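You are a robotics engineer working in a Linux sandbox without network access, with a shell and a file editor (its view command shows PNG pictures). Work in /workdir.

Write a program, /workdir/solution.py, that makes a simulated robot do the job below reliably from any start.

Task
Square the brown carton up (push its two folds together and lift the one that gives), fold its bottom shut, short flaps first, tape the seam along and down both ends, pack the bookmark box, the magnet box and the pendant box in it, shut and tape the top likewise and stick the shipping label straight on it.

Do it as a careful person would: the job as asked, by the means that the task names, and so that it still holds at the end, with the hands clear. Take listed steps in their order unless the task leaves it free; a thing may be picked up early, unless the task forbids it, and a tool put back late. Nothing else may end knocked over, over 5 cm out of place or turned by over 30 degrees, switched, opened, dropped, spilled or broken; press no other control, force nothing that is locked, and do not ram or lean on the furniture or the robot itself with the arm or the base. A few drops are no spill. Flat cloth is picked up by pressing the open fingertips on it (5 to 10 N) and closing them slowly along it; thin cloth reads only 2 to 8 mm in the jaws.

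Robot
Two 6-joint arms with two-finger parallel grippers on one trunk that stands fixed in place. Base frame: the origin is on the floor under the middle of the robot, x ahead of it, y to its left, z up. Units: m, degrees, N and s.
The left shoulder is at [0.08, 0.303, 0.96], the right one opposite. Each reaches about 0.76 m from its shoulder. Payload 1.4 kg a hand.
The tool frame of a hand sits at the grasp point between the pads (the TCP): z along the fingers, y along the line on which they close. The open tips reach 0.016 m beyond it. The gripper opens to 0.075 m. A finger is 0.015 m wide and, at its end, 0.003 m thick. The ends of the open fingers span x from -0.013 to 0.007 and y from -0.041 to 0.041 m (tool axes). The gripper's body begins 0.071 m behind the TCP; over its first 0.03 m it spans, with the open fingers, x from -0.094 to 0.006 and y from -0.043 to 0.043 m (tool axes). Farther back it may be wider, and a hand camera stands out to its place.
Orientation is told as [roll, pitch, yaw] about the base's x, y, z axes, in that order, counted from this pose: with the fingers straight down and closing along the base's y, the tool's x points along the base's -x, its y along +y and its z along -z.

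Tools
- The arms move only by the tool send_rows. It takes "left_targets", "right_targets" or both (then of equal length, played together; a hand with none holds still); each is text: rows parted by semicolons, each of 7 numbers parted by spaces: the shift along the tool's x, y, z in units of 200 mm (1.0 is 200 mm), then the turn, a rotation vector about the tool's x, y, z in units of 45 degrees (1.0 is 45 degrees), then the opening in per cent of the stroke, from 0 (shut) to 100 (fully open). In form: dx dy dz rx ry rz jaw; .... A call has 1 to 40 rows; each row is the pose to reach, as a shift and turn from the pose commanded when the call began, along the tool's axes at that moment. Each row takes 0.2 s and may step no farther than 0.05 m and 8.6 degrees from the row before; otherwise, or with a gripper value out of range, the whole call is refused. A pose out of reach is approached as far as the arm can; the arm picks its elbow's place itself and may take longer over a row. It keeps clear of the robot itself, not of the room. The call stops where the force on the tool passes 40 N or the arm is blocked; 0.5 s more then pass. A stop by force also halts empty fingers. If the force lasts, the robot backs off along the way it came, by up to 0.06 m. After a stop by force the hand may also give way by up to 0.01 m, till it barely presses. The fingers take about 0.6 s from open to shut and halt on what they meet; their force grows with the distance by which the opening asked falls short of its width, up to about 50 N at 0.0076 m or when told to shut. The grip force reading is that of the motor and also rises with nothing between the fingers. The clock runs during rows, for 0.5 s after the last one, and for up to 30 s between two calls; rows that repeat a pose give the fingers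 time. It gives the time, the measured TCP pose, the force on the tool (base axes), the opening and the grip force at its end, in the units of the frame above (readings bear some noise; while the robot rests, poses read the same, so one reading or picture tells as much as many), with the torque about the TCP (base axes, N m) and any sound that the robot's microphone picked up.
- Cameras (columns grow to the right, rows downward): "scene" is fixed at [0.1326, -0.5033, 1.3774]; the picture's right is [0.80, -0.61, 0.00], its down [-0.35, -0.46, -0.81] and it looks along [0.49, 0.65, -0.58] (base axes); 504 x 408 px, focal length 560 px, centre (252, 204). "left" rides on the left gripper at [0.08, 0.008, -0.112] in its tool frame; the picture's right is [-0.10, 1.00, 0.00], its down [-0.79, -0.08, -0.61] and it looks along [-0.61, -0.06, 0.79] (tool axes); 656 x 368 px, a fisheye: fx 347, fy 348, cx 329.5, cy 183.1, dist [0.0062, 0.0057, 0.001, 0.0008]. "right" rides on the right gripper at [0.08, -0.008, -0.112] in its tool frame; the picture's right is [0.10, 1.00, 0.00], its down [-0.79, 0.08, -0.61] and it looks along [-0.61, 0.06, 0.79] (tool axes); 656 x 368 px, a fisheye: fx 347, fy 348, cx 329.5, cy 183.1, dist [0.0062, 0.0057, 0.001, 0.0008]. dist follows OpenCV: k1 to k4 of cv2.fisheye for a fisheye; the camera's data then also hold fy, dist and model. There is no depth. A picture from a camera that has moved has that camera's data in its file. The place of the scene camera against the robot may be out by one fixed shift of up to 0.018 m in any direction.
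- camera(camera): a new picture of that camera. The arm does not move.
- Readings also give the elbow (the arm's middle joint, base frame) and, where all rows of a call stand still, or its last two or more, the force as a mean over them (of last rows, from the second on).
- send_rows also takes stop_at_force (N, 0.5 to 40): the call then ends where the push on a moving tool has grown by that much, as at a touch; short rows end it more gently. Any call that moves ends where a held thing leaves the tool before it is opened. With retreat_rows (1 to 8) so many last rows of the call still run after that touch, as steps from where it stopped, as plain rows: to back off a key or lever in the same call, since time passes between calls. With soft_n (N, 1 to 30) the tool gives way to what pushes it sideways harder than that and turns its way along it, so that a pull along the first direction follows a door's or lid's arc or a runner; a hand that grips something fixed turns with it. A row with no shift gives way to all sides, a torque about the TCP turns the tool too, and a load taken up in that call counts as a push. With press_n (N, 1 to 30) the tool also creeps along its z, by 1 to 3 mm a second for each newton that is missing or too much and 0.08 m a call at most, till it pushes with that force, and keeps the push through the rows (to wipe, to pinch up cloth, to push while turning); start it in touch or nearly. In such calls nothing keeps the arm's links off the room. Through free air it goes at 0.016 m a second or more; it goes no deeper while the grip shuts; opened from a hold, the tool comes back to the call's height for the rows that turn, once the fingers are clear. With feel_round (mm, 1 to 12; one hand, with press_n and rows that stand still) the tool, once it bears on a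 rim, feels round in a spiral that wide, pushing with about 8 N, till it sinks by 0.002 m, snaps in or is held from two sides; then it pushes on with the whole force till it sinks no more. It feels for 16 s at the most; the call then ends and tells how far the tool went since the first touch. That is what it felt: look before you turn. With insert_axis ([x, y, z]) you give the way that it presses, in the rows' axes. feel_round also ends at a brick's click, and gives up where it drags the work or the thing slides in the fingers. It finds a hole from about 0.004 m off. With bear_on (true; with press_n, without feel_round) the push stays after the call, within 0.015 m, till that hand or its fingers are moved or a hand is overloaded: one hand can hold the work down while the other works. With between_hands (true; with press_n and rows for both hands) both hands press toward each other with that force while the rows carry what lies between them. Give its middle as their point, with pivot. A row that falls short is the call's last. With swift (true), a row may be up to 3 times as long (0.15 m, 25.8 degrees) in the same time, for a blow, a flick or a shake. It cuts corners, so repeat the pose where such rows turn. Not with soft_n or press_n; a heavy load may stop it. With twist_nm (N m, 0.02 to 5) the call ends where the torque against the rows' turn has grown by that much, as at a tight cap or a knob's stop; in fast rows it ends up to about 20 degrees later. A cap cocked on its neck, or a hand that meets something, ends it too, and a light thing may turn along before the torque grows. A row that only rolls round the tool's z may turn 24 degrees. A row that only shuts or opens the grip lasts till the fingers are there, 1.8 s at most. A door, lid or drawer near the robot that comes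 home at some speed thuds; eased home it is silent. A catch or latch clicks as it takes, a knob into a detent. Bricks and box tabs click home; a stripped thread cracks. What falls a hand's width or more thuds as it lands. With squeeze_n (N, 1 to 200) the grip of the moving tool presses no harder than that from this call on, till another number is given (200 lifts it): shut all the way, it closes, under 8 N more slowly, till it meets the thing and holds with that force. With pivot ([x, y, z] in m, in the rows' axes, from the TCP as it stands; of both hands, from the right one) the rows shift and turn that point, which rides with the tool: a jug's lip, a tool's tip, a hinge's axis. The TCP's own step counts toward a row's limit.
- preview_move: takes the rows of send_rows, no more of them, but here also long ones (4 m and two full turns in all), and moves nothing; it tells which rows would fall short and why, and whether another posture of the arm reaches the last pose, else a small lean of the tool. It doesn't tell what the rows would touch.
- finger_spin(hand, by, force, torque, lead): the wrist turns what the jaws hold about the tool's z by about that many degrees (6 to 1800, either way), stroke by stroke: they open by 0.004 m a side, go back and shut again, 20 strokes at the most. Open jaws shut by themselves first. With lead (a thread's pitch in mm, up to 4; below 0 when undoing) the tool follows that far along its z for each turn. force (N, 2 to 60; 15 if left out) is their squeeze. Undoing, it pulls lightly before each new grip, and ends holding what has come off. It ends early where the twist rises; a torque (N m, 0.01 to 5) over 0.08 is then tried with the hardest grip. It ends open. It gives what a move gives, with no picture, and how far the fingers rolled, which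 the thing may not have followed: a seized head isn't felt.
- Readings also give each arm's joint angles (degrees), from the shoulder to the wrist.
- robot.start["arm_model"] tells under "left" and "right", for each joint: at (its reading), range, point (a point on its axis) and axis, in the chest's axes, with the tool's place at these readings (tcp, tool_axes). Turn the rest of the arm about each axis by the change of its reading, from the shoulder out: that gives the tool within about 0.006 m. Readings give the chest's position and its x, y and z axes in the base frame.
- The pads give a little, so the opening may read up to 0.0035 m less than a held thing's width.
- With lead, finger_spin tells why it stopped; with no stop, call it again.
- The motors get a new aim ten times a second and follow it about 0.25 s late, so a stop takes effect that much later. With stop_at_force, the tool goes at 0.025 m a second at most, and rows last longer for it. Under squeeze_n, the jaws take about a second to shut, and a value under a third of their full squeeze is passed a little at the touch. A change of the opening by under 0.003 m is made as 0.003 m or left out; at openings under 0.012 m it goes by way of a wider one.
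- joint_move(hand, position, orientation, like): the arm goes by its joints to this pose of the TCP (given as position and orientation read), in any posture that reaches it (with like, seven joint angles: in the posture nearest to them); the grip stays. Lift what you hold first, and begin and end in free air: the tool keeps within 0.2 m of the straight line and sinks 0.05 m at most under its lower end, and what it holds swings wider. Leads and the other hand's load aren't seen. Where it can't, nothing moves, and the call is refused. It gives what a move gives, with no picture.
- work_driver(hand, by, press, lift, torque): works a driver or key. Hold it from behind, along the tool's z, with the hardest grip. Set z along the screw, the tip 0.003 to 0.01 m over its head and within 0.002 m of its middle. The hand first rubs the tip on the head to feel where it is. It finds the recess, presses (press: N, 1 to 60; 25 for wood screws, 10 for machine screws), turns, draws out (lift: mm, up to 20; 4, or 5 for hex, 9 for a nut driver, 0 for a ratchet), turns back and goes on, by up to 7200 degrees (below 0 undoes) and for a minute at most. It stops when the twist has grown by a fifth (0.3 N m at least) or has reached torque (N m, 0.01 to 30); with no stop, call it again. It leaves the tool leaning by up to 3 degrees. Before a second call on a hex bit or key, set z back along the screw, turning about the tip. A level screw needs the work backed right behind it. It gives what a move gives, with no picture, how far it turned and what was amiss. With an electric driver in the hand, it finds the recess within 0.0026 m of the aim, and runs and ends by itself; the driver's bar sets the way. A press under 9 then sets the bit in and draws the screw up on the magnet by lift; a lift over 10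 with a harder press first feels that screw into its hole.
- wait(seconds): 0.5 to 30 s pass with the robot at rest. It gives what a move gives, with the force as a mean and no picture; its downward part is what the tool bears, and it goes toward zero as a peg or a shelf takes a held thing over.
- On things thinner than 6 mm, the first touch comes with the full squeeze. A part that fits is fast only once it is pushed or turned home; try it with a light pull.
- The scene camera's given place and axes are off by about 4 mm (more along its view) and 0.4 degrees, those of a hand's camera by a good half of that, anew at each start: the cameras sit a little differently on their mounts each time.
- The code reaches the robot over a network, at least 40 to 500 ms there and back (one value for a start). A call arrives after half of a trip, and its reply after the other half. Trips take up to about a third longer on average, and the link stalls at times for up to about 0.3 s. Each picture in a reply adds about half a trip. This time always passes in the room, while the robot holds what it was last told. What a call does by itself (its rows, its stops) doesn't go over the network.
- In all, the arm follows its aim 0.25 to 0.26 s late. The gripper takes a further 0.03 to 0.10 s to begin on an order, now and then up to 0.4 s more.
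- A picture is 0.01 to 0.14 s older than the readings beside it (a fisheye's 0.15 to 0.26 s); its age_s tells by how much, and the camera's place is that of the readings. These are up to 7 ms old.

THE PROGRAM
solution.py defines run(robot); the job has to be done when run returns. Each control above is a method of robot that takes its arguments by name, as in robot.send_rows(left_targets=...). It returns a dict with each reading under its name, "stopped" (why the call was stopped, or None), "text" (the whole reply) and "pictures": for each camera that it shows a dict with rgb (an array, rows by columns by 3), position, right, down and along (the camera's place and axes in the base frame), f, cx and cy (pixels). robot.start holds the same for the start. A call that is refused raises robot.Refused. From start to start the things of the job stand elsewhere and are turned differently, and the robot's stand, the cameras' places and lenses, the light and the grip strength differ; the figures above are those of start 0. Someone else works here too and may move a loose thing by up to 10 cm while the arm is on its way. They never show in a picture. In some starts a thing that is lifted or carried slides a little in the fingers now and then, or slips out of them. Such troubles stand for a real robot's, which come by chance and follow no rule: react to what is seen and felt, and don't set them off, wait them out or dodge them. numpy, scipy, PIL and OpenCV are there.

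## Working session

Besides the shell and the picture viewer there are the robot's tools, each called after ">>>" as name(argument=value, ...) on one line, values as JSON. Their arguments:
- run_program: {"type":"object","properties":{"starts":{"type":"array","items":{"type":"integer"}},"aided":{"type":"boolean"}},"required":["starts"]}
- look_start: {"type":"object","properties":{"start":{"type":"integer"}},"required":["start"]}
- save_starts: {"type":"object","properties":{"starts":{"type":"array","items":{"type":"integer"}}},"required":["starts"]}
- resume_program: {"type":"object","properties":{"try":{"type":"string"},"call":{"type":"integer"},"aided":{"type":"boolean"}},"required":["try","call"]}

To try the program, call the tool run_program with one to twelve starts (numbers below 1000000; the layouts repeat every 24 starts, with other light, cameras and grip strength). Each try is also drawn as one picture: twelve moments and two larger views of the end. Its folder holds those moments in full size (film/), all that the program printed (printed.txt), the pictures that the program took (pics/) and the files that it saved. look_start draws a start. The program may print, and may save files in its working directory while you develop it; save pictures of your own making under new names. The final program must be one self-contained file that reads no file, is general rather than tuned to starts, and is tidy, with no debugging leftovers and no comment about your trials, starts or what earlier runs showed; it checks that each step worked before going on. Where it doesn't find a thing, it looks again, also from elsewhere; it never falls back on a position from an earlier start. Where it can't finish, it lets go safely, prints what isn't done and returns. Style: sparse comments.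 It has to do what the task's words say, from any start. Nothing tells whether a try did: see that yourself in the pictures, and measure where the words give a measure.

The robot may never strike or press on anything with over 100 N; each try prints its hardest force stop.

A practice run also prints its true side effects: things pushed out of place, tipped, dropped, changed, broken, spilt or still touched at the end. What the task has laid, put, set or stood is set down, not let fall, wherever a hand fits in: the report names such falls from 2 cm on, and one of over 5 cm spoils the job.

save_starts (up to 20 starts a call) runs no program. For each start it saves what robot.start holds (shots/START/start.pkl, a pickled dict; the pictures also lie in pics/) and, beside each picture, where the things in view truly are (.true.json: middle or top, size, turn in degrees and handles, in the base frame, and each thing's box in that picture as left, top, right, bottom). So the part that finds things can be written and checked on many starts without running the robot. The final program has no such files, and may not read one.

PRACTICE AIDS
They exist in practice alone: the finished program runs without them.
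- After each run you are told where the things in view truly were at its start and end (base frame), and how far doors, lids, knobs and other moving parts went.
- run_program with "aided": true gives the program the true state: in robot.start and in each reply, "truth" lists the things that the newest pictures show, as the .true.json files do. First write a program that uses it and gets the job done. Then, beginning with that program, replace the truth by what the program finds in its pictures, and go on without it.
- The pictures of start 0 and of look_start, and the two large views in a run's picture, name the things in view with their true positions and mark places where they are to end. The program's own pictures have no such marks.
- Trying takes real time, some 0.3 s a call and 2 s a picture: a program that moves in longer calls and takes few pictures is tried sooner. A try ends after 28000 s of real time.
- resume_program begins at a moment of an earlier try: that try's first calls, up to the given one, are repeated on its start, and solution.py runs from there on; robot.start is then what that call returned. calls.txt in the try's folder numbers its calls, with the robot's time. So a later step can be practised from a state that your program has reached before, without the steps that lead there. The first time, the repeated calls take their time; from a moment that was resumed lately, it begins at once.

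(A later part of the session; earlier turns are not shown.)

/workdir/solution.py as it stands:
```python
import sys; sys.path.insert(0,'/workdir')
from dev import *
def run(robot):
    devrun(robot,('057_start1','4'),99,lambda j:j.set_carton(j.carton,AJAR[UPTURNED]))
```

```bash
cd /workdir && cat src/j_place.py src/k_boxes.py
```

```text
# ---------------------------------------------------------------- the work place

BENCH = Block(pose((-0.1, 0, 0.45)), (0.25, 0.6, 0.45))
GUN_PARTS = (((-0.085, -0.018, 0.029), (0.07, 0.013, 0.029)), ((0.037, 0.0075, 0.029), (0.053, 0.053, 0.029)),
             ((0.12, -0.04, 0.029), (0.035, 0.025, 0.029)))
FLAT_BULK = ((0.075, 0, 0.006), (0.185, FLAP_END, 0.006))


def rest_pose(hand):
    return arm_frames(hand, vec(4, 0, 92, 68, 90, 0))[-1]


def lying(T, size):
    return Block(up(T, size[2] / 2), np.asarray(size) / 2)


def gun_blocks(G):
    return [Block(G @ pose(centre), half) for centre, half in GUN_PARTS]


def beside(balls, blocks):
    return min([1.0] + [float((b.distance(balls[:, :3]) - balls[:, 3]).min()) for b in blocks])


def first_good(options, score, enough):
    """The first option that scores enough, else the best; and its score."""
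    best = (None, -1.0)
    for option in options:
        value = score(option)
        if value > best[1]:
            best = (option, value)
        if value >= enough:
            break
    return best


class Place:
    """What stands where, how to look at it, and free travel between it."""

    def __init__(self, robot):
        self.rig = Rig(robot)
        self.boxes, self.gun, self.label, self.carton = {}, None, None, None
        self.form, self.shear, self.bulk = None, 0.0, FLAT_BULK
        self.edge, self.wall, self.back = None, 0.41, 0.39
        self.load, self.carried, self.station = dict.fromkeys(HANDS), None, None
        self.gun_home = self.gun_turned = self.gun_place = self.gun_grasp = None

    def blocks(self, *skip):
        out = [BENCH, Block(pose((0.4, self.wall + 0.5, 1.0)), (1.0, 0.5, 1.0)),
               Block(self.edge @ pose((self.back, 0, 0), rot(EY, 20)) @ pose((0.2, 0, 0.1)), (0.2, 0.32, 0.25))]
        out += [lying(T, BOXES[name][1]) for name, T in self.boxes.items() if name not in skip]
        if self.gun is not None and "gun" not in skip:
            out += gun_blocks(self.gun)
        if self.label is not None and "label" not in skip:
            out.append(lying(self.label @ pose((0.026, 0, 0)), (0.12, 0.118, FEEDER_TOP)))
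        if self.carton is not None and "carton" not in skip:
            out.append(Block(self.carton @ pose(self.bulk[0]), self.bulk[1]))
        return out

    def on_table(self, balls):
        return float((apply(inv(self.edge), balls[:, :3])[:, 0] - balls[:, 3]).min())

    def slack(self, hand, poses, blocks, jaw=0.0, partner=None):
        """The least clearance (m) over some poses; a degree of room in the joints counts as 2 mm."""
        least = room(hand, *poses) * 0.002
        for T in poses if least > 0 else ():
            balls = arm_balls(hand, T, jaw)
            least = min(least, clearance(balls, blocks), beside(placed(T, tip_balls(jaw)), blocks),
                        1.0 if partner is None else apart(balls, partner))
        return least

    def partner(self, hand):
        h, rig = other(hand), self.rig
        balls = arm_balls(h, rig.at[h], rig.jaw[h])
        return balls if self.load[h] is None else np.vstack([balls, placed(rig.at[h], self.load[h])])

    def travel(self, hand, goal, jaw=None, extra=()):
        rig, load = self.rig, self.load[hand]
        for _ in range(3):
            way = free_way(hand, rig.cmd[hand], goal, self.blocks() + list(extra), self.partner(hand), load,
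                           rig.jaw[hand] if jaw is None else jaw)
            stop = rig.move(speed=0.2 if load is None else 0.14, turn=40, jaw=jaw, **{hand: way})
            off = gap(rig.at[hand], goal)
            if not stop and off[0] < 0.035 and off[1] < 10 or load is not None and rig.slipped(hand):
                return
            print("  travel trouble", hand, stop, off)  # DEBUG
            rig.resync(hand)
        raise Failed(f"the {hand} arm does not get through")

    def rest(self, *hands):
        for h in hands:
            if max(gap(self.rig.cmd[h], rest_pose(h))) > 0.01:
                self.travel(h, rest_pose(h), jaw=0.0)

    def snapshot(self, hand):
        self.rig.wait(0.5)
        return self.rig.look(hand)

    def view_from(self, hand, target, distances=(0.22, 0.3), elevations=(50, 90), near=None, avoid=(), extra=(), show=None, side=EZ):
        """A picture of a point from its given side, in a posture close to near and far from the pictures in avoid."""
        blocks, partner = self.blocks() + list(extra), self.partner(hand)
        q = solve_arm(hand, self.rig.cmd[hand] if near is None else near)[0]

        def cost(T):
            eye = apply(T, CAMERA)
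            return (np.abs(solve_arm(hand, T)[0] - q).max() + 600 * max(0, 0.52 - unit(eye - target) @ side)
                    + (0 if show is None else 250 * (1 - in_sight(T, show)))
                    + sum(1500 * max(0, 0.15 - norm(eye - v.T[:3, 3])) for v in avoid))

        for T in sorted(viewpoints(hand, target, distances, elevations, 4000, 0 if show is None else 32), key=cost):
            if self.slack(hand, [T], blocks, partner=partner) > 0.02:
                self.travel(hand, T, jaw=0.0, extra=extra)
                return [self.snapshot(hand)]
        return []

    def seek(self, finder, name, hand, target, views=(), **where):
        """Run a finder on the given pictures, then on new ones from further places."""
        views = list(views)
        found = finder(views) if views else None
        for attempt in range(4):
            if found is not None:
                return found
            if attempt == 2:
                where.update(distances=(0.3, 0.45), elevations=(35, 90))
            views += self.view_from(hand, target, avoid=views, **where)
            found = finder(views[-1:]) if views else None
            if found is None and attempt:
                found = finder(views + [self.rig.look("scene")])
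        if found is None:
            raise Failed(f"the {name} is not to be seen")
        return found

    def inspect(self, finder, name, hand, grasp, target, jaw):
        """Find a thing anew from close by, if possible with the hand already turned for its grasp."""
        T, views = tip_at(target, grasp[:3, :3], (-0.03, 0, 0.105)), []
        if unit(apply(T, CAMERA) - target)[2] > 0.65 and self.slack(hand, [T], self.blocks(), jaw, self.partner(hand)) > 0.012:
            self.travel(hand, T, jaw=jaw)
            views = [self.snapshot(hand)]
        return self.seek(finder, name, hand, target, views, near=up(grasp, 0.08))

    def set_carton(self, T, form):
        self.carton, self.form = T, form
        self.bulk = ((0, 0, form.half[2]), form.half + 0.003)

    def view_carton(self, hand, finder):
        near = on_end(self.carton, hand, -0.02, self.form.height + 0.03, 20, off=0.05)
        end = MIRROR[hand] * HALF_L
        show = [(end, y, z) for y in (-0.04, 0.04) for z in np.linspace(0.02, self.form.height - 0.02, 4)]
        show += [self.form.half * (x, y, z) for x in (-1, 1) for y in (-1, 1) for z in (0, 2)]
        return self.seek(finder, "carton", hand, apply(self.carton, (0, 0, self.form.half[2])), distances=(0.33, 0.42),
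                         elevations=(32, 55), near=near, show=apply(self.carton, show), side=-inward(self.carton, hand))

    def measure(self, *hands):
        """Find the opened carton anew with each of these hands; returns each picture with its own finding."""
        def finder(views):
            T, shear, share = find_carton(views[-1], self.form, self.carton)
            if share > 0.4:
                self.carton = T
            return (views[-1], T, shear) if share > 0.6 and views[-1].name in HANDS else None

        for _ in range(2):
            before, found = self.carton, []
            for h in hands:
                found.append(self.view_carton(h, finder))
            self.carton, self.shear = blend(found[0][1], found[-1][1], 0.5), (found[0][2] + found[-1][2]) / 2
            if gap(before, self.carton)[0] < 0.04:
                break
        return [f[:2] for f in found]

    def survey(self):
        rig = self.rig
        views = [rig.look(c, data) for c, data in rig.robot.start["pictures"].items()]
        clutter = [Block(pose((0.8, 0, TABLE)), (0.6, 1.0, FEEDER_TOP))]
        for attempt in range(3):
            flat = spot_flat(views)
            if flat is None:
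                rig.move(**{h: rest_pose(h) for h in HANDS})
                views = [rig.look(c) for c in ("scene",) + HANDS]
                continue
            self.edge = find_table_edge(views, flat)
            if self.edge is None:
                self.edge = flat @ flat_pose(0.075, -FLAP_END, 90, 0)
            self.rest("right", "left")
            views = [self.snapshot(h) for h in HANDS]
            for h in HANDS:
                blocks, partner = self.blocks() + clutter, self.partner(h)
                poses = [T for T in viewpoints(h, apply(flat, FLAT_BULK[0]), (0.29, 0.38), (50, 90), 2500)
                         if abs(T[:3, 1] @ flat[:3, 0]) > 0.45 and self.slack(h, [T], blocks, partner=partner) > 0.022]
                for T in varied(h, poses, 9, rig.cmd[h]) if poses else ():
                    self.travel(h, T, extra=clutter)
                    views.append(self.snapshot(h))
                self.travel(h, rest_pose(h), extra=clutter)
            views.append(rig.look("scene"))
            self.carton, sound = adjust(rig, views, flat)
            if sound:
                break
            views = views[-1:] + [rig.look(c) for c in HANDS]
        else:
            raise Failed("the flat carton cannot be measured")
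        edge = find_table_edge(views, self.carton)
        self.edge = self.edge if edge is None else edge
        left, right = apply(self.edge, (0.22, 0.32, 0)), apply(self.edge, (0.25, -0.35, 0))
        self.label = self.seek(find_label, "label", "left", left + self.edge[:3, 0] * 0.1, views, extra=clutter)
        for name in BOXES:
            self.boxes[name] = self.seek(lambda v: find_box(v, name), name + " box", "left", left, views, extra=clutter)
        self.gun = self.seek(find_gun, "tape gun", "right", right, views, extra=clutter)
        self.widen()

    def widen(self):
        """The wall and the leaflet lie beyond all things."""
        corners = [apply(T, BOXES[name][1] * (a, b, 0)) for name, T in self.boxes.items() for a in (-0.5, 0.5) for b in (-0.5, 0.5)]
        self.wall = max(self.wall, max(p[1] for p in corners + [apply(self.label, (0, 0.06, 0))]) + 0.07)
        self.back = max(self.back, apply(inv(self.edge), corners)[:, 0].max() + 0.03)
# ---------------------------------------------------------------- moving the boxes

GENTLY = {"stop_at_force": 14}
PACKING_LEANS = (-7, 0, -14)
ALL_LEANS = (0, 12, -12, 24, -24, 36, 44, 50)


def box_jaw(name):
    return min(STROKE, BOXES[name][1][1] + 0.024)


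class Boxes(Place):
    def grasp_for(self, name, T, blocks, hands=HANDS, packing=False):
        """A hand and its grasp (turn, lean, offset) for a box at T, or None."""
        turns = range(0, 360, 90 if name == "pendant" else 180)
        options = [(h, (turn + twist, lean, PACKING_OFFSET if packing else 0.0))
                   for twist in (0, -14, 14) for lean in (PACKING_LEANS if packing else ALL_LEANS) for turn in turns for h in hands]

        def score(option):
            H = T @ box_grasp(name, *option[1])
            return self.slack(option[0], [H, up(H, 0.05)], blocks, box_jaw(name))

        option, value = first_good(options, score, 0.01)
        return option if value > 0.005 else None

    def packable(self, name, T, blocks):
        return self.grasp_for(name, T, blocks, ["right"], True)

    def spot_for(self, name, keep_out, suits):
        """A free place that the box can be brought to and that suits; returns the hand, the grasp and the place."""
        T, blocks, balls = self.boxes[name], self.blocks(name), box_balls(name)
        spots = [flat_pose(x, y, yaw) for x in np.arange(0.26, 0.62, 0.025) for y in np.arange(-0.6, 0.4, 0.025)
                 for yaw in range(0, 90 if name == "pendant" else 180, 15)]
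        spots.sort(key=lambda S: norm(S[:3, 3] - T[:3, 3]))
        ways = [(h, (turn + twist, lean, 0.0)) for twist in (0, -14, 14) for lean in ALL_LEANS
                for turn in range(0, 360, 90 if name == "pendant" else 180) for h in HANDS]

        def free(S, hand, grasp):
            H = S @ box_grasp(name, *grasp)
            return self.slack(hand, [H, up(H, 0.05)], blocks, box_jaw(name)) > 0.007

        ways = [way for way in ways if free(T, *way)]
        ways = list({(h, grasp[1]): (h, grasp) for h, grasp in reversed(ways)}.values())[::-1]
        for S in spots if ways else ():
            there = placed(S, balls)
            if self.on_table(there) < 0.012 or beside(there, blocks) < 0.022 or beside(there, keep_out) < 0.008 or not suits(S):
                continue
            for hand, grasp in ways:
                for turn in range(0, 360, 90 if name == "pendant" else 180):
                    if free(S, hand, (turn, grasp[1], 0.0)):
                        return hand, grasp, S @ flat_pose(0, 0, turn, 0)
        return None

    def locate(self, name, hand, grasp):
        """Look at a box again; tells whether it still lies about where it was."""
        old, size = self.boxes[name], BOXES[name][1]
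        new = self.inspect(lambda views: find_box(views, name, old[:3, 3]), name + " box", hand,
                           old @ box_grasp(name, *grasp), old[:3, 3] + EZ * size[2], box_jaw(name))
        turn = wrap(heading(new[:3, 0]) - heading(old[:3, 0]), 90 if name == "pendant" else 180)
        self.boxes[name] = flat_pose(*new[:2, 3], heading(old[:3, 0]) + turn)
        return norm(new[:3, 3] - old[:3, 3]) < 0.015 and abs(turn) < 9

    def pick(self, name, hand, grasp):
        rig = self.rig
        if not self.locate(name, hand, grasp):
            return False
        H = self.boxes[name] @ box_grasp(name, *grasp)
        self.travel(hand, up(H, 0.05), jaw=box_jaw(name))
        if not rig.move(speed=0.05, hold=1, options=GENTLY, **{hand: H}):
            if abs(rig.grip(hand, 0, squeeze=10) - BOXES[name][1][1] + 0.001) < 0.005:
                rig.move(speed=0.06, hold=1, **{hand: up(H, 0.04)})
                if not rig.slipped(hand):
                    self.load[hand] = placed(inv(box_grasp(name, 0, *grasp[1:])), box_balls(name))
                    self.carried = (hand, name, self.boxes.pop(name), H)
                    return True
        rig.grip(hand, box_jaw(name))
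        rig.move(**{hand: up(H, 0.06)})
        return False

    def lost(self, hand, name):
        """If the box has left the fingers, find it again."""
        rig = self.rig
        if not rig.slipped(hand):
            return False
        self.load[hand], self.carried, below = None, None, rig.at[hand][:3, 3] * (1, 1, 0) + EZ * TABLE
        rig.grip(hand, box_jaw(name))
        self.boxes[name] = self.seek(lambda views: find_box(views, name), name + " box", hand, below, distances=(0.3, 0.4))
        return True

    def set_down(self, hand, name, H, place):
        rig = self.rig
        rig.move(speed=0.05, hold=1, options=GENTLY, **{hand: H})
        rig.grip(hand, box_jaw(name))
        self.load[hand], self.carried, self.boxes[name] = None, None, place
        rig.move(**{hand: up(H, 0.06)})

    def shift(self, name, plan):
        """Carry a box to the place of its plan; tells whether that worked."""
        hand, grasp, place = plan
        self.rest(other(hand))
        if not self.pick(name, hand, grasp):
            return False
        H = place @ box_grasp(name, 0, grasp[1])
        self.travel(hand, up(H, 0.04))
        if self.lost(hand, name):
            return False
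        self.set_down(hand, name, H, place)
        return True

    def clear_table(self, keep_out):
        """Move the boxes that lie in the way, or that the carton would hide, to where they can be fetched later."""
        standing = Block(up(self.station, OPEN.height / 2), OPEN.half + 0.008)
        for _ in range(8):
            for name, T in self.boxes.items():
                later = self.blocks(name, "carton") + [standing]
                if beside(placed(T, box_balls(name)), keep_out) < 0 or not self.grasp_for(name, T, later):
                    break
            else:
                return
            plan = (self.spot_for(name, keep_out, lambda S: S[1, 3] < self.station[1, 3] and self.packable(name, S, later))
                    or self.spot_for(name, keep_out + [self.staging()], lambda S: self.grasp_for(name, S, later)))
            if plan is None:
                break
            self.shift(name, plan)
        raise Failed(f"the {name} box cannot be moved out of the way")

    def staging(self):
        """Where the left hand passes boxes to the right one."""
        return Block(self.station @ pose((-0.2, -0.06, 0)), (0.1, 0.11, 0.05))

    def fetch(self, name):
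        """Get a box into the right hand, by way of the table if need be; returns the grasp."""
        for _ in range(8):
            blocks = self.blocks(name)
            direct = self.packable(name, self.boxes[name], blocks)
            if direct:
                self.rest("left")
                if self.pick(name, *direct):
                    return direct[1]
                continue
            plan = self.spot_for(name, [], lambda S: self.packable(name, S, blocks))
            if plan:
                self.shift(name, plan)
                continue
            for rival, T in self.boxes.items():
                if rival != name and beside(placed(T, box_balls(rival)), [self.staging()]) < 0:
                    plan = self.spot_for(rival, [self.staging()], lambda S: True)
                    if plan:
                        self.shift(rival, plan)
                        break
            else:
                break
        raise Failed(f"the {name} box cannot be taken")

    def pack(self, name):
        rig = self.rig
        for _ in range(3):
            self.rest("left")
            self.measure("right")
            grasp = self.fetch(name)
            way = packing_way(self.carton, name, grasp[1])
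            self.travel("right", way[0])
            if self.lost("right", name):
                continue
            stop = rig.move(right=way[1:], speed=0.05, turn=20, hold=1, options=GENTLY)
            if stop and not rig.slipped("right") and rig.at["right"][2, 3] > way[-1][2, 3] + 0.012:
                hand, _, place, H = self.carried
                rig.move(right=[T for T in way[::-1] if T[2, 3] > rig.at["right"][2, 3]], speed=0.06)
                self.travel("right", up(H, 0.04))
                self.set_down("right", name, H, place)
                continue
            rig.grip("right", BOXES[name][1][1] + 0.007)
            self.load["right"], self.carried = None, None
            rig.move(right=way[-2::-1], speed=0.06, turn=20)
            seat = apply(self.carton, (0, SEATS[name][0], SEATS[name][1] + BOXES[name][1][2]))
            self.seek(lambda views: seen_at(views[-1], name, seat), name + " box in the carton", "right", seat,
                      distances=(0.3, 0.36), elevations=(70, 90))
            return
        raise Failed(f"the {name} box does not go in")
```

```bash
cd /workdir && cat src/l_gun.py dev.py go.sh lg.sh
```

```text
# ---------------------------------------------------------------- the tape gun

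GUN_JAW = 0.05
END, TAIL = HALF_L + 0.008, 0.057


class Gun(Boxes):
    def gun_spot(self, keep_out):
        """A place and a turn in which the gun can be set down with one grasp and taken with the other."""
        blocks, home = self.blocks("gun"), self.gun_home
        spots = [flat_pose(home[0, 3] + x, home[1, 3] + y, yaw) for x in np.arange(-0.2, 0.081, 0.02)
                 for y in np.arange(-0.12, 0.061, 0.02) for yaw in range(40, 111, 7)]

        def score(G):
            balls = placed(G, GUN_BALLS)
            holds = [up(G @ grasp, z) for grasp in (TURNING, WORKING) for z in (0, 0.08)]
            return min(room("right", *holds) * 0.002, beside(balls, blocks + keep_out), self.on_table(balls[6:]), 0.022
                       ) - 0.03 * abs(G[1, 3] - home[1, 3]) - 0.01 * abs(G[0, 3] - home[0, 3])

        G, value = first_good(spots, score, 1)
        if value < 0:
            raise Failed("there is no room to turn the tape gun")
        return G

    def take_gun(self, grasp):
        """Tells whether the gun is in the hand, which then stands a little above its place."""
        rig, old = self.rig, self.gun
        G = self.gun = self.inspect(lambda views: find_gun(views, old[:3, 3]), "tape gun", "right", old @ grasp,
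                                    apply(old, (-0.04, -0.01, 0.045)), STROKE)
        if room("right", G @ grasp, up(G @ grasp, 0.06)) < 2:
            return False
        self.travel("right", up(G @ grasp, 0.06), jaw=GUN_JAW)
        if not rig.move(right=up(G @ grasp, 0.002), speed=0.05, hold=1, options=GENTLY):
            if 0.017 < rig.grip("right", 0, squeeze=200) < 0.026:
                rig.move(right=[bearing_gun(up(G, z), grasp) for z in (0.003, 0.04)], speed=0.05, hold=1)
                if not rig.slipped("right"):
                    self.gun, self.gun_place, self.gun_grasp = None, G, grasp
                    self.load["right"] = placed(inv(grasp), GUN_BALLS)
                    return True
        rig.grip("right", GUN_JAW)
        rig.move(right=up(G @ grasp, 0.08))
        return False

    def put_gun(self, G):
        rig, grasp = self.rig, self.gun_grasp
        self.travel("right", bearing_gun(up(G, 0.04), grasp))
        if not rig.slipped("right"):
            rig.move(right=[bearing_gun(up(G, 0.002), grasp), up(G @ grasp, 0.002)], speed=0.04, hold=1)
        rig.grip("right", GUN_JAW)
        self.gun, self.load["right"] = G, None
        rig.move(right=up(rig.cmd["right"], 0.08))

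    def turn_gun(self, G):
        """Bring the gun to this pose on the table and see that it lies there."""
        for _ in range(4):
            if self.take_gun(TURNING):
                self.put_gun(G)
                self.gun = self.inspect(lambda views: find_gun(views, G[:3, 3]), "tape gun", "right", G @ TURNING,
                                        apply(G, (-0.04, -0.01, 0.045)), STROKE)
                off = gap(self.gun, G)
                if off[0] < 0.02 and off[1] < 7:
                    return
        raise Failed("the tape gun cannot be moved")

    def hold_gun(self):
        for _ in range(4):
            if room("right", self.gun @ WORKING, up(self.gun @ WORKING, 0.06)) < 2:
                self.turn_gun(self.gun_turned)
            if self.take_gun(WORKING):
                return
        raise Failed("the tape gun cannot be taken")

    def steadying_for(self, C, deck):
        """The gun's lean for the left end wall, and two poses for the left hand clear of it: one waiting, one holding."""
        sweeps, blocks = {}, self.blocks("carton")
        for lean in (56, 62, 68, 74, 80, 86):
            guns = [rolling(C, a, deck + z, lean) for a, z in ((-0.1, 0.012), (-0.13, 0), (-0.13, -0.057))]
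            body = np.vstack([placed(G, GUN_BALLS) for G in guns])
            if min(self.slack("right", [G @ WORKING for G in guns], blocks, 0.022), beside(body, blocks)) > 0.006:
                sweeps[lean] = np.vstack([body] + [arm_balls("right", G @ WORKING, 0.022) for G in guns])
        if not sweeps:
            raise Failed("the tape gun does not reach the carton's left end")
        top, dice = [Block(up(C, deck / 2), (0.114, 0.079, deck / 2))], np.random.default_rng(0)
        low, high = vec(-0.06, -0.055, -70, 35, -120), vec(0.05, -0.03, 20, 80, 60)

        def score(style):
            poses = [steadying(C, deck + z, style) for z in (0, 0.03)]
            balls = arm_balls("left", poses[0], 0)
            worst = min(room("left", *poses) * 0.001 - 0.01, beside(balls, top) - 0.004)
            if worst < 0:
                return worst - 0.1, 0
            return max((min(apart(balls, sweep), 0.04) - 0.0003 * abs(lean - 68), lean) for lean, sweep in sweeps.items())

        style = max(dice.uniform(low, high, (200, 5)), key=score)
        best = score(style)
        for size in np.geomspace(0.1, 0.02, 150):
            trial = np.clip(style + (high - low) * dice.normal(0, size, 5), low, high)
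            style, best = max((style, best), (trial, score(trial)), key=lambda pair: pair[1])
        print("   steadying", best, style)  # DEBUG
        if best[0] < 0.003:
            raise Failed("the left hand cannot steady the carton")
        waits = [arm_frames("left", vec(a, b, 85, 55, 90, 0))[-1] for a in (10, 0, -8, -15) for b in (-10, -25)]
        aside = first_good(waits, lambda T: self.slack("left", [T], blocks, partner=sweeps[best[1]]), 0.04)[0]
        return best[1], aside, style

    def roller(self):
        return apply(inv(self.carton) @ self.rig.at["right"] @ inv(WORKING), ROLLER)

    def roll(self, *keys):
        """Lead the gun through keys of taping(); tells whether that ran out tape in one piece."""
        rig, rig.heard = self.rig, ""
        stop = rig.move(right=[taping(self.carton, *key) for key in keys], speed=0.04, turn=20, hold=1)
        print("     roll", (self.roller() * 1000).round(), (rig.force("right") + EZ * 4.7) @ self.carton[:3, :3], rig.heard)  # DEBUG
        return not stop and not rig.slipped("right") and "rip" in rig.heard and "snap" not in rig.heard

    def meet_wall(self, along, height, lean):
        """Press the roller on an end wall and return where it meets it."""
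        for _ in range(3):
            self.roll((along, height, lean, 5, 0 if along > 0 else 180))
            before, along = along, self.roller()[0]
            if abs(along - before) < 0.004:
                break
        return along

    def first_half(self, deck, C):
        """Up the right end wall and along the seam, while the left hand keeps the flaps down."""
        rig, axle = self.rig, deck + 0.012
        self.travel("right", taping(C, END + 0.04, deck - TAIL + 0.01, 0))
        self.travel("left", astride(C, deck + 0.08), jaw=STROKE)
        rig.move(left=astride(C, deck + 0.02), speed=0.05)
        rig.move(left=[astride(C, deck + 0.005), astride(C, deck, 13)], speed=0.04, hold=1, jaw=0.044)
        self.roll((END + 0.012, deck - TAIL, 0))
        self.carton = C @ pose((self.meet_wall(END, deck - TAIL, 0) - END, 0, 0))
        good = self.roll((END, deck - 0.005, 0, 5, 0), (END - 0.002, axle + 0.002, 0, 4.5, 15), (0.1, axle + 0.002, 0, 5, 70))
        if good and self.roller()[0] > 0.104:
            self.roll((0.106, axle + 0.016, 0), (0.098, axle + 0.012, 0), (0.098, axle, 0, 5))
        good = (good and self.roller()[0] < 0.105 and self.roll((0.09, axle, 0, 9), (0.01, axle, 0, 10))
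                and abs(self.roller()[2] - axle) < 0.012)
        if not good:
            along, _, height = self.roller()
            self.roll((along + 0.012, height + 0.005, 0), (along + 0.02, deck + 0.1, 0))
        rig.move(left=[astride(C, deck + 0.005), astride(C, deck + 0.05, along=-0.11)], speed=0.08)
        return good

    def second_half(self, deck, C, lean, aside, style):
        """On along the seam and down the left end wall, where the left hand steadies the carton."""
        rig, axle = self.rig, deck + 0.012
        self.bulk = ((0, 0, deck / 2), (HALF_L, HALF_W, deck / 2))
        self.travel("left", aside, jaw=0.0)
        good = self.roll((-0.04, axle, lean * 0.15, 9), (-0.075, axle, lean * 0.5, 8), (-0.09, axle, lean, 7))
        if good:
            self.travel("left", steadying(C, deck + 0.03, style))
            rig.move(left=[steadying(C, deck + 0.002, style), steadying(C, deck, style, 12)], speed=0.04, hold=1)
            self.roll((-0.11, axle, lean, 6), (-END - 0.008, axle - 0.004, lean, 4), (-END - 0.004, deck - 0.008, lean, 2, 180))
            wall = self.meet_wall(-END, deck - 0.012, lean)
            good = self.roller()[2] < deck + 0.002 and self.roll((wall, deck - TAIL, lean, 5, 180))
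            self.roll((wall - 0.016, self.roller()[2], lean))
            rig.move(left=[steadying(C, deck + 0.002, style), steadying(C, deck + 0.035, style)], speed=0.06)
            self.travel("left", aside)
        self.roll((-0.138, max(self.roller()[2], deck - 0.01), lean), (-0.128, deck + 0.03, lean * 0.8),
                  (-0.1, deck + 0.075, lean * 0.5), (-0.05, deck + 0.105, lean * 0.2))
        return good

    def tape(self, deck):
        """One strip from wall to wall, torn off as the gun leaves; tells whether it is whole."""
        self.hold_gun()
        C = self.carton
        self.measure("left")
        if gap(C, self.carton)[0] > 0.02 or gap(C, self.carton)[1] > 5:
            self.put_gun(self.gun_place)
            return False
        self.carton = C
        plan = self.steadying_for(C, deck)
        good = self.first_half(deck, C) and self.second_half(deck, C, *plan)
        self.rig.look("scene"); print("   taped", good, angles())  # DEBUG
        self.put_gun(self.gun_place)
        return good
# development loader: everything in src/ in one namespace, plus logging against the truth
import glob, pickle, json, os, sys, time, atexit, traceback
os.environ['OMP_NUM_THREADS']=os.environ['OPENBLAS_NUM_THREADS']='1'
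for _f in sorted(glob.glob('/workdir/src/*.py')):
    exec(compile(open(_f).read(), _f, 'exec'))
cv2.setNumThreads(1)
np.set_printoptions(precision=3, suppress=True, linewidth=170)
KNOWN={}
FORMS=[None,TUBE,TALL,UPTURNED,OPEN,SHUT,AJAR[UPTURNED],AJAR[SHUT],LYING]
def truth(reply):
    t = reply.get('truth') or []
    if isinstance(t, dict): t = t['things']
    d = {x['name'].replace('brown carton ', ''): x for x in t}
    KNOWN.update(d); return d
def start_truth(n):
    T = {}
    for s in (n % 24, n % 24 + 24):
        for c in ('scene', 'left', 'right'):
            f = f'/workdir/shots/{s}/pics/000_{c}.true.json'
            if os.path.exists(f):
                for t in json.load(open(f))['things']: T[t['name'].replace('brown carton ', '')] = t
    return T
def angles(d=None):
    d=KNOWN if d is None else d
    return ' '.join(f"{''.join(w[0] if w!='back' else 'k' for w in k.split()[:-1])}{'W' if k.endswith('wall') else ''}={v['now']:.0f}" for k, v in sorted(d.items()) if k=='left wall' or 'flap' in k and abs(v['now'])>2)
def kframe(d=None):
    d=KNOWN if d is None else d
    l,r=vec(*d['left wall']['centre']),vec(*d['right wall']['centre'])
    u=unit(r-l); v=-unit(d['left wall']['axis']); v=unit(v-u*(u@v))
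    return pose((l+r)/2,np.c_[u,v,np.cross(u,v)])
def err(T,t,per=360,dy=0):
    if T is None: return 'NONE'
    if t is None: return '(%.0f %.0f %.0f)'%(T[0,3]*1000,T[1,3]*1000,heading(T[:3,0]))
    return '%.0f %.0f %.1f'%(*(T[:2,3]-t['centre'][:2])*1000,wrap(heading(T[:3,0])-t['yaw']-dy,per))
def keep(v,name):
    pickle.dump(v.__dict__,open(name+'.pkl','wb')); cv2.imwrite(name+'.png',v.rgb[...,::-1])
def load(f):
    v=View.__new__(View); v.__dict__=pickle.load(open(f,'rb')); return v
def ortho(v,T,xr,yr,res=0.0005,grid=0.02):
    xs=np.arange(xr[0],xr[1],res);ys=np.arange(yr[1],yr[0],-res)
    P=np.stack([*np.meshgrid(xs,ys),np.zeros((len(ys),len(xs)))],-1)
    uv=v.project(apply(T,P)).astype(np.float32)
    return cv2.remap(v.rgb[...,::-1],uv[...,0],uv[...,1],cv2.INTER_CUBIC).copy()
class Counted:
    # counts calls, keeps the truth and the replies' texts
    def __init__(self,robot,n0=0):
        self._r=robot; self.n=n0; self.start=robot.start; self.Refused=robot.Refused; self.txt=open('texts.txt','w'); truth(robot.start)
    def __getattr__(self,name):
        def call(**kw):
            self.n+=1
            r=getattr(self._r,name)(**kw); truth(r)
            odd={k:v for k,v in r.items() if not k.startswith(('left_','right_','chest')) and 'joints allow' not in k and k not in('t','stopped','text','pictures','truth','arm_model','stops so far') and v!='rip'}
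            if r.get('stopped'): odd['stopped']=r['stopped']
            if name!='camera': self.txt.write(f'#{self.n} {name} '+r['text']+'\n'); self.txt.flush()
            if odd and name!='camera': print(f'   !#{self.n}',str(odd)[:200])
            return r
        return call
def st(rig, tag='', hands=HANDS):
    s = f"[#{rig.robot.n} {rig.last['t']:.0f}s] {tag}"
    for h in hands:
        s += f" | {h[0]} p={rig.at[h][:3,3]} e={((rig.at[h][:3, 3] - rig.cmd[h][:3, 3]) * 1000).round(0)} F={rig.force(h)} o={rig.opening(h)*1000:.1f}"
    print(s)
def save(job,tag):
    r=job.rig.robot; job.rig.robot=None; job.rig.__dict__.pop('seen',None)
    pickle.dump((r.n,{k:(FORMS.index(v) if k=='form' else v) for k,v in job.__dict__.items() if k!='rig'},job.rig.__dict__,dict(KNOWN)),open(f'state_{tag}.pkl','wb')); job.rig.robot=r
    print(f'== {tag} done at call {r.n}, {job.rig.last["t"]:.0f} s')
def begin(robot,cls,resume=None):
    sys.stdout=open('log.txt','w',buffering=1)
    if not resume: return cls(Counted(robot))
    n,a,b,known=pickle.load(open(f'/workdir/runs/{resume[0]}/state_{resume[1]}.pkl','rb'))
    job=cls.__new__(cls); job.__dict__.update(a); job.rig=Rig.__new__(Rig); job.rig.__dict__.update(b); job.rig.robot=Counted(robot,n); KNOWN.update(known)
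    if isinstance(job.form,int): job.form=FORMS[job.form]
    return job
def report(job):
    s='   '
    K=KNOWN
    if job.carton is not None and job.form is None: s+='flat '+err(job.carton,K.get('brown carton'))
    elif job.carton is not None:
        try:
            T=kframe(); d=apply(inv(job.carton),T[:3,3])*1000
            s+='carton true-in-frame %s yaw %.1f z-axis %s'%(d.round(0),wrap(heading(T[:3,0])-heading(job.carton[:3,0]),180),T[:3,2].round(2))
        except Exception as e: s+=repr(e)
    s+=' '+angles()+' | '+' '.join(k[0]+' '+err(T,K.get(k+' box'),90)+' |' for k,T in job.boxes.items())+' gun '+err(job.gun,K.get('red tape gun'))
    print(s)
def devrun(robot,resume=None,upto=99,before=None):
    job=begin(robot,Job,resume); job.report=None; del job.report
    first=0 if not resume else int(resume[1])+1
    try:
        if before: before(job)
        for i,(name,step) in enumerate(job.steps()):
            if first<=i<=upto:
                t=time.process_time(); print('--',i,name)
                step(); job.rig.look('scene'); report(job); print('   cpu %.0f'%(time.process_time()-t)); save(job,str(i))
    except Exception:
        print('\n'.join(l for l in traceback.format_exc().splitlines() if l.startswith('  File') or not l.startswith(' '))[-700:]); st(job.rig,'END'); job.rig.look('scene'); report(job)
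    return job
def picview(png,cast=None):
    d=json.load(open(png[:-4]+'.json')); d['rgb']=cv2.imread(png)[...,::-1]
    return View(d,cast)
def runviews(run,rig):
    # (name, view) for every picture of a run, posed as the rig would
    import re
    R=sorted(glob.glob('/workdir/runs/'+run+'*'))[-1]; reads=[]
    for blk in re.split(r'(?m)^#',open(R+'/texts.txt').read())[1:]:
        g=lambda k:eval(re.search(k+r': (.*)',blk)[1])
        reads.append({h:(pose(g(h+'_position'),from_rpy(g(h+'_orientation'))),g(h+'_opening')) for h in HANDS})
    for f in sorted(glob.glob(R+'/pics/*.png'),key=lambda f:int(os.path.basename(f).split('_')[0])):
        cam=f[:-4].split('_')[-1]
        if cam=='scene': continue
        d=json.load(open(f[:-4]+'.json')); d['rgb']=cv2.imread(f)[...,::-1]
        r=min(reads,key=lambda r:norm(apply(r[cam][0],(0.08,-0.008*MIRROR[cam],-0.112))-d['position']))
        for h in HANDS: rig.read[h]=r[h][0]; rig.at[h]=rig.corrected(h,r[h][0]); rig.last[h+'_opening']=r[h][1]
        yield os.path.basename(f)[:-4],rig.look(cam,d)
def loadjob(run,tag):
    n,a,b,known=pickle.load(open(sorted(glob.glob('/workdir/runs/'+run+'*'))[-1]+f'/state_{tag}.pkl','rb'))
    job=Job.__new__(Job); job.__dict__.update(a); job.rig=Rig.__new__(Rig); job.rig.__dict__.update(b); KNOWN.update(known)
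    if isinstance(job.form,int): job.form=FORMS[job.form]
    return job
def overlay(v,P,name):
    im=v.rgb[...,::-1].copy(); im[v.hidden>0.5]//=2
    for u in v.project(P): cv2.circle(im,(int(round(u[0]*16)),int(round(u[1]*16))),12,(0,255,0),-1,shift=4)
    cv2.imwrite(name,im)
#!/bin/bash
# go.sh [rundir tag [upto]]
cd /workdir
if [ -z "$1" ]; then A=""; else R=$(basename $(ls -d runs/$1_* | head -1)); [ -n "$4" ] && R=$1_start$4; A=",('$R','$2'),${3:-99}"; python3 -c "
import sys; sys.path.insert(0,'/workdir')
from dev import *
print('$R call',pickle.load(open('/workdir/runs/$R/state_$2.pkl','rb'))[0])"; fi
cat > solution.py <<E
import sys; sys.path.insert(0,'/workdir')
from dev import *
def run(robot):
    devrun(robot$A)
E
#!/bin/bash
cd /workdir; N=$(ls -d runs/* | tail -1 | cut -d_ -f1); for R in ${1:+runs/}${1:-$N}_*; do echo "--- $R"; grep -v "${X:-@@@}" $R/log.txt | tail -${T:-200} | cut -c1-${W:-220}; done
```

```bash
cd /workdir && cat src/m_job.py
```

```text
# ---------------------------------------------------------------- the carton

def both(function):
    return {h: function(h) for h in HANDS}


class Job(Gun):
    def choose_station(self):
        """The carton's place for folding, taping and packing."""
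        fixed = self.blocks("carton", "gun", *BOXES)
        body = np.array([(x, y, 0.02, 0.001) for x in np.linspace(-HALF_L, HALF_L, 7) for y in np.linspace(-HALF_W, HALF_W, 5)])
        boxes = [lying(T, BOXES[name][1]) for name, T in self.boxes.items()]

        def score(C):
            deck, there = UPTURNED.height, placed(C, body)
            rooms = [room(h, on_short_flap(C, h, deck, 160, 4), on_long_flap(C, h, deck, 0, off=0.015)) for h in HANDS]
            rooms += [room("left", astride(C, deck + 0.08)), room("right", *packing_way(C, "bookmark", -7))]
            gun = placed(rolling(C, -0.126, 0.05, 80), GUN_BALLS)
            need = min(min(rooms) * 0.002, self.on_table(there), beside(there, fixed) - 0.02, beside(gun, fixed), 0.02)
            return need + 0.3 * min(beside(there, boxes) - 0.03, 0) - 0.02 * norm(C[:2, 3] - (0.43, -0.13))

        spots = [flat_pose(x, y, yaw) for x in np.arange(0.42, 0.5, 0.01) for y in np.arange(-0.16, -0.065, 0.01) for yaw in (-89, -85)]
        self.station, value = first_good(spots, score, 1)
        if value < -0.03:
            raise Failed("there is no place to work on the carton")

    def slide_for(self, C):
        """The place within its flat outline where the raised carton is bent over."""
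        blocks = self.blocks("carton")

        def score(D):
            return min(self.slack("left", [at_fold(D, "left", -0.11, 0.008, 35)], blocks),
                       self.slack("right", [on_ridge(D, a, 6) for a in (88, 134)], blocks),
                       beside(np.array([(*apply(D, (-0.2, y, 0.09)), 0.01) for y in (-0.12, 0, 0.12)]), blocks))

        options = [C @ pose((s, 0, 0)) for s in np.arange(0.05, 0.111, 0.02)]
        return first_good(sorted(options, key=lambda D: gap(D, self.station)[0]), score, 0.015)[0]

    def make_room(self):
        for _ in range(3):
            self.choose_station()
            C, tube = self.carton, self.slide_for(self.carton) @ pose((0, -0.036, 0))
            keep_out = [Block(C @ pose((-0.135, 0.012, 0)), (0.032, 0.045, 0.1)), Block(C @ pose((0.295, 0.012, 0)), (0.04, 0.06, 0.1)),
                        Block(self.station, (HALF_L + 0.02, HALF_W + 0.025, 0.1))]
            keep_out += [Block(blend(tube, self.station, s), (HALF_L + 0.012, HALF_W + 0.015, 0.1)) for s in (0, 0.25, 0.5, 0.75)]
            if self.gun_turned is None:
                self.gun_home = self.gun
                self.rest("left")
                self.gun_turned = self.gun_spot(keep_out)
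                self.turn_gun(self.gun_turned)
            self.clear_table(keep_out)
            if self.find_flat_again() < 0.02:
                return

    def find_flat_again(self):
        before, found = self.carton, []
        self.bulk, self.form = FLAT_BULK, None
        for h in HANDS:
            if apart(self.partner(h), arm_balls(h, at_fold(before, h, 0.075, 0.2), 0)) < 0.05:
                self.rest(other(h))
            near = at_fold(self.carton, h, 0.075 + 0.15 * MIRROR[h], 0.12)
            found.append(self.seek(lambda views: find_flat(views[-1:]), "flat carton", h, apply(self.carton, FLAT_BULK[0]),
                                   distances=(0.28, 0.36), near=near))
        self.carton = blend(*found, 0.5)
        return gap(before, self.carton)[0]

    def feel_table(self, poses):
        """How far above or below these poses each hand meets the table: as measured, and as commanded."""
        rig, found = self.rig, {}
        rig.move(speed=0.06, **both(lambda h: up(poses[h], 0.012)))
        rig.move(speed=0.02, hold=1, **both(lambda h: up(poses[h], 0.008)))
        first = both(lambda h: (rig.at[h][2, 3] - rig.cmd[h][2, 3], rig.force(h)[2]))
        for height in np.arange(0.007, -0.014, -0.0012):
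            todo = [h for h in HANDS if h not in found]
            if not todo:
                return found
            rig.move(hold=1, **{h: up(poses[h], height) for h in todo})
            for h in todo:
                lag, force = np.subtract((rig.at[h][2, 3] - rig.cmd[h][2, 3], rig.force(h)[2]), first[h])
                if lag > 0.0012 and force > 2 or force > 7:
                    found[h] = (rig.at[h][2, 3] - poses[h][2, 3], height)
        raise Failed("the table is not felt")

    def raise_fold(self, hardest):
        """Push the folds together and lift the right one till the end walls stand; tells whether it gave."""
        rig, C = self.rig, self.carton
        beyond = {"left": FOLD_A - 0.011, "right": FOLD_B + 0.016}
        for h in HANDS:
            self.travel(h, at_fold(C, h, beyond[h], 0.05), jaw=0.0)
        felt = self.feel_table(both(lambda h: at_fold(C, h, beyond[h], 0)))
        print("   felt", felt)  # DEBUG
        C = C @ pose((-0.011, 0, 0))
        left_level, crease = felt["left"][1] + 0.001, felt["right"][0] + 0.0063
        asked = crease
        for along in (0.285, 0.283):
            rig.move(left=at_fold(C, "left", FOLD_A, left_level), right=at_fold(C, "right", along, asked), speed=0.03, hold=1)
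            asked -= rig.at["right"][2, 3] - at_fold(C, "right", along, crease)[2, 3]

        def clamp(*stages, speed=0.03):
            paths = both(lambda h: [])
            for angle, force, *rest in stages:
                D, lifted = rest or (C, 0)
                along, height = 0.11 + 0.15 * cos(angle), 0.15 * (sin(angle) - sin(2))
                push = unit(D[:3, 0] * (along + 0.11) + EZ * height) * force
                A, B = at_fold(D, "left", FOLD_A, left_level + lifted, 30 + lifted * 400), at_fold(D, "right", along, asked + height)
                paths["left"].append(pushing("left", A, (push * (1, 1, 0), apply(A, (0.007, 0, 0.016)))))
                paths["right"].append(pushing("right", B, (-push, apply(B, (0.007, 0, 0.016)))))
            stop = rig.move(speed=speed, hold=2, **paths)
            st(rig, str(stages[-1][:2])); rig.look("left"); print("      ", angles())  # DEBUG
            return stop, norm(apply(rig.at["left"], TIP) - apply(rig.at["right"], TIP))

        clamp((2, 0))
        stop, span = clamp((2, 7))
        for force in np.linspace(8, hardest, 5):
            stop = stop or clamp((8, force))[0]
        if not stop:
            stop, shorter = clamp((14, 17), (20, 12), (30, 9), (35, 7), speed=0.05)
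            print("   span", span, shorter)  # DEBUG
        if stop or shorter > span - 0.008:
            clamp((8, 6), (2, 3), speed=0.05)
            rig.move(**both(lambda h: [at_fold(C, h, beyond[h] + 0.011, z) for z in (0.01, 0.05)]))
            return False
        D = self.slide_for(C)
        clamp((50, 5), (60, 4), (70, 3), (80, 3), (86, 3), speed=0.06)
        clamp((86, 1.5, C, 0.012))
        clamp(*[(86, 2.5, blend(C, D, s), 0.012) for s in (0.5, 1)], speed=0.05)
        rig.move(right=[on_ridge(D, 88, 4), on_ridge(D, 97, 6)], speed=0.04, hold=2)
        rig.move(left=[at_fold(D, "left", -0.135, 0.04, 35), at_fold(D, "left", -0.17, 0.1, 35), at_fold(D, "left", -0.26, 0.16, 35)])
        self.set_carton(D, TUBE)
        return True

    def bend_over(self, seconds):
        """Bend the walls' creases well past square, so that they spring back to it."""
        rig, C = self.rig, self.carton
        rig.move(right=[on_ridge(C, a, 6) for a in (105, 115, 125, 134)], speed=0.05)
        rig.wait(seconds)
        rig.move(right=[on_ridge(C, a, 3) for a in (125, 115, 105)] + [on_ridge(C, 95, 0), up(on_ridge(C, 92, 0), 0.04)], speed=0.05)

    def square(self):
        for hardest in (26, 30, 33):
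            if self.raise_fold(hardest):
                self.bend_over(20)
                self.measure("right", "left")
                if abs(self.shear) < 12:
                    return
                if self.shear < 80:
                    break
            self.find_flat_again()
        raise Failed("the carton does not square up")

    def hinge(self, keys, force, weight):
        """Take the carton between two fingertips and lead them through keys of (frame, across, height, pitch)."""
        rig, (first, last) = self.rig, (keys[0], keys[-1])
        for h in HANDS:
            self.travel(h, on_end(first[0], h, *first[1:], off=0.025), jaw=0.0)
        rig.move(speed=0.04, hold=2, **both(lambda h: [on_end(first[0], h, *first[1:], off=0.002), on_end(first[0], h, *first[1:], force)]))
        stop = rig.move(speed=0.06, hold=2, **both(lambda h: [on_end(key[0], h, *key[1:], force, 0, weight) for key in keys[1:-1]]))
        rig.move(speed=0.03, hold=1, **both(lambda h: on_end(last[0], h, *last[1:], force / 3)))
        rig.move(speed=0.05, **both(lambda h: [on_end(last[0], h, *last[1:], off=off) for off in (0.003, 0.03)]))
        return stop

    def stand_up(self):
        """Lift the tube off-centre, so that it swings bottom up, and set it on its top flaps."""
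        start, S = self.carton @ pose((0, -0.036, 0)), self.station
        keys = ((0, HALF_W, 30), (0, 0.13, 30), (0.1, 0.17, 30), (0.3, 0.195, 28), (0.5, 0.2, 25), (1, 0.19, 20), (1, 0.174, 20), (1, 0.168, 20))
        self.hinge([(blend(start, S, s), 0, height, pitch) for s, height, pitch in keys], 5, 1.2)
        self.set_carton(S, TALL)
        self.settle()

    def settle(self):
        """Measure the carton, and carry it back to its station if it has left it."""
        for _ in range(3):
            found = self.measure(*HANDS)
            off = gap(self.carton, self.station)
            if off[0] < 0.02 and off[1] < 6:
                return found
            height, lift = (0.085, 0.0) if self.form in (OPEN, SHUT, AJAR[SHUT]) else (0.16, 0.01)
            keys = ((self.carton, 0), (self.carton, lift), (self.station, lift), (self.station, 0), (self.station, 0))
            self.hinge([(C, 0, height + z, 20) for C, z in keys], 7, 1.2 if lift else 0)
            self.carton = self.station
        raise Failed("the carton does not stay in its place")

    def fold_short_flaps(self, deck, seconds):
        """Both together, far past level, so that they spring back to it."""
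        rig, C = self.rig, self.carton
        for h in HANDS:
            self.travel(h, on_short_flap(C, h, deck, 0, off=0.025), jaw=0.0)
        rig.move(speed=0.05, **both(lambda h: on_short_flap(C, h, deck, 0, off=0.003)))
        way = [(a, 1.5) for a in range(15, 121, 15)] + [(135, 3), (150, 4), (160, 4)]
        rig.move(speed=0.04, hold=1, **both(lambda h: [on_short_flap(C, h, deck, *key) for key in way]))
        rig.wait(seconds)
        st(rig, "short"); rig.look("scene"); print("      ", angles())  # DEBUG
        rig.move(speed=0.05, **both(lambda h: [on_short_flap(C, h, deck, a) for a in range(150, 40, -15)]
                                    + [up(on_short_flap(C, h, deck, 45, off=0.02), 0.04)]))

    def fold_long_flaps(self, deck):
        """Both together, with no more force than it takes; tells whether they went down."""
        rig, C = self.rig, self.carton
        for h in ("right", "left"):
            self.travel(h, up(on_long_flap(C, h, deck, 0, off=0.015), 0.035), jaw=0.0)
        rig.move(speed=0.05, **both(lambda h: [on_long_flap(C, h, deck, 0, off=off) for off in (0.015, 0.002)]))
        marks = np.arange(-10, 105, 1.0)
        tips = both(lambda h: np.array([apply(on_long_flap(C, h, deck, a), TIP) for a in marks]))
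        angle, force = 0.0, 3.0
        for _ in range(20):
            goal = min(angle + 10, 93)
            if rig.move(speed=0.05, hold=1, **both(lambda h: on_long_flap(C, h, deck, goal, force))):
                break
            each = [marks[np.linalg.norm(tips[h] - apply(rig.at[h], TIP), axis=1).argmin()] for h in HANDS]
            angle = np.mean(each)
            rig.look("scene"); print(f"     goal {goal:.0f} F {force:.1f}", each, angles())  # DEBUG
            if min(each) > 84:
                break
            force = np.clip(force + 0.35 * (goal - angle - 2), 2, 11)
        if angle > 78:
            rig.wait(8)
        back = [a for a in (75, 60, 45, 30, 15) if 35 < a < angle] + [min(angle, 35)]
        rig.move(speed=0.06, **both(lambda h: [on_long_flap(C, h, deck, a) for a in back]
                                    + [up(on_long_flap(C, h, deck, back[-1], off=0.015), 0.04)]))
        return angle > 78

    def shut(self, form):
        for seconds in (20, 30, 30):
            self.fold_short_flaps(form.height, seconds)
            down = self.fold_long_flaps(form.height)
            self.set_carton(self.carton, AJAR[form])
            if down:
                return
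            self.bulk = ((0, 0, form.half[2] + 0.037), form.half + (0, 0, 0.037))
            self.measure(*HANDS)
        raise Failed("the flaps do not fold down")

    def tails_show(self, found, a, b, across=EY):
        """Whether each hand's picture shows tape on its end wall between these places (across, height)."""
        ends = [(view, C, MIRROR[view.name] * HALF_L) for view, C in found]
        return all([tape_share(view, C, (end, *a), (end, *b), across) > 0.6 for view, C, end in ends])

    def seam_shows(self, found, deck):
        return max(tape_share(view, C, (-0.1, 0, deck), (0.1, 0, deck), EY) for view, C in found) > 0.85

    def seal(self, form):
        deck = form.height
        for _ in range(3):
            if not self.tape(deck):
                self.set_carton(self.carton, AJAR[form])
                found = self.settle()
                if not self.seam_shows(found, deck):
                    continue
            self.set_carton(self.carton, form)
            found = self.settle()
            if self.seam_shows(found, deck) and self.tails_show(found, (0, deck - 0.01), (0, deck - 0.038)):
                return
        raise Failed("the tape does not stay on the seam")

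    def turn_over(self):
        """Lift the carton off-centre so that it swings onto its far side, then tip it on over that side's edge."""
        C, S = self.carton, self.station
        keys = [(C, -0.05, 0.086, 30), (C, -0.04, 0.12, 28), (C, -0.04, 0.15, 25), (C, -0.04, 0.165, 22), (C, -0.05, 0.135, 20)]
        for _ in range(3):
            self.hinge(keys + [(S, 0.153 * sin(a) - 0.06, 0.153 * cos(a), 16 + a / 8) for a in range(-30, 55, 12)], 5, 0.4)
            self.set_carton(S @ pose((0, 0.018, 0)), OPEN)
            if self.is_in(OPEN, (0, 0.01), (0, 0.038), EY):
                self.settle()
                return
            if not self.is_in(LYING, (0.08, HALF_W), (0.052, HALF_W), EZ):
                break
            keys = [(self.carton, -0.0035, 0.1285, 20), (self.carton, -0.0035, 0.135, 20)]
        raise Failed("the carton does not turn over")

    def is_in(self, form, *tail):
        self.set_carton(self.carton, form)
        self.bulk = ((0, 0, 0.09), (0.125, 0.13, 0.095))
        try:
            fits = self.tails_show(self.measure("right", "left"), *tail)
        except Failed:
            return False
        self.set_carton(self.carton, form)
        return fits

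    def take_label(self):
        rig = self.rig
        for _ in range(3):
            blocks = self.blocks("label")
            options = [(twist, pitch, side) for twist in (0, -12, 12, -24, 24) for pitch in (30, 38) for side in (1, -1)]

            def score(option):
                H = self.label @ label_grasp(*option)
                return min(self.slack("left", [H, H @ pose((0, 0, -0.045))], blocks, 0.025),
                           room("left", self.labelling(option, -0.057, 0.013), self.labelling(option, -0.045, 0.11)) * 0.002)

            option, value = first_good(options, score, 0.012)
            if value < 0.002:
                break
            old = self.label
            self.label = self.seek(lambda views: find_label(views, old[:3, 3]), "label", "left", apply(old, (0, 0, FEEDER_TOP)),
                                   distances=(0.2, 0.26), near=up(old @ label_grasp(*option), 0.06))
            if gap(old, self.label)[0] > 0.02:
                continue
            H, out = self.label @ label_grasp(*option), -self.label[:3, 0]
            self.travel("left", shifted(H, out * 0.047 + EZ * 0.013), jaw=0.025)
            rig.move(left=[shifted(H, out * 0.03), H], speed=0.04, hold=2)
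            rig.grip("left", 0, squeeze=200)
            rig.move(left=[shifted(H, out * 0.032 + EZ * 0.01), shifted(H, out * 0.06 + EZ * 0.058), shifted(H, out * 0.06 + EZ * 0.13)], speed=0.04)
            st(rig, "label", ["left"])  # DEBUG
            if label_in_hand(self.snapshot("left"), rig.at["left"]):
                return option
        raise Failed("the label cannot be taken")

    def labelling(self, option, along, height):
        """The left hand's pose with the label's near end at this place over the carton."""
        return self.carton @ pose((along, -0.029, SHUT.height + height), label_grasp(option[0], 20, option[2])[:3, :3])

    def stick_label(self):
        rig = self.rig
        self.rest("right")
        self.measure("left")
        option, C = self.take_label(), self.carton

        def dab(along, across, height, force=0.0):
            point = apply(C, (along, across - 0.029, SHUT.height + height))
            return pushing("right", tip_at(point, end_axes(C, "right", 25, 8)), (-EZ * force, point))

        self.travel("right", dab(0.14, 0, 0.07), jaw=0.0)
        self.load["left"] = np.array([(x, 0, z, 0.025) for x in (-0.02, 0.02) for z in (0.03, 0.07, 0.1)])
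        self.travel("left", self.labelling(option, -0.045, 0.11))
        self.load["left"] = None
        rig.move(left=[self.labelling(option, *key) for key in ((-0.043, 0.067), (-0.05, 0.042), (-0.057, 0.015))], speed=0.03, hold=2)
        rig.move(right=[dab(0.03, 0, 0.025), dab(0.03, 0, 0.003), dab(0.03, 0, 0, 5)], speed=0.05, hold=2)
        rig.grip("left", 0.008)
        rig.move(left=[self.labelling(option, -0.09, 0.022), self.labelling(option, -0.14, 0.07)], speed=0.04)
        self.rest("left")
        way = [dab(0.03, 0, 0.01)]
        for along, across in ((0, 0), (-0.04, 0.02), (-0.04, -0.02), (0, -0.02), (0.042, -0.02), (0.042, 0.02), (0, 0.02)):
            way += [dab(along, across, 0.008), dab(along, across, 0, 6), dab(along, across, 0, 6), dab(along, across, 0.008)]
        rig.move(right=way + [dab(0.08, 0, 0.06)], speed=0.05)
        middle = apply(C, (0, -0.029, SHUT.height))
        self.seek(lambda views: white_at(views[-1], middle), "label on the carton", "right", middle, elevations=(65, 90))

    def steps(self):
        yield "finding the things", self.survey
        yield "making room", self.make_room
        yield "squaring the carton up", self.square
        yield "standing it bottom up", self.stand_up
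        yield "shutting its bottom", lambda: self.shut(UPTURNED)
        yield "taping its bottom", lambda: self.seal(UPTURNED)
        yield "turning it over", self.turn_over
        for name in BOXES:
            yield f"packing the {name} box", lambda name=name: self.pack(name)
        yield "shutting its top", lambda: (self.settle(), self.shut(SHUT))
        yield "taping its top", lambda: self.seal(SHUT)
        yield "putting the tape gun back", lambda: self.turn_gun(self.gun_home)
        yield "sticking the label on", self.stick_label
```

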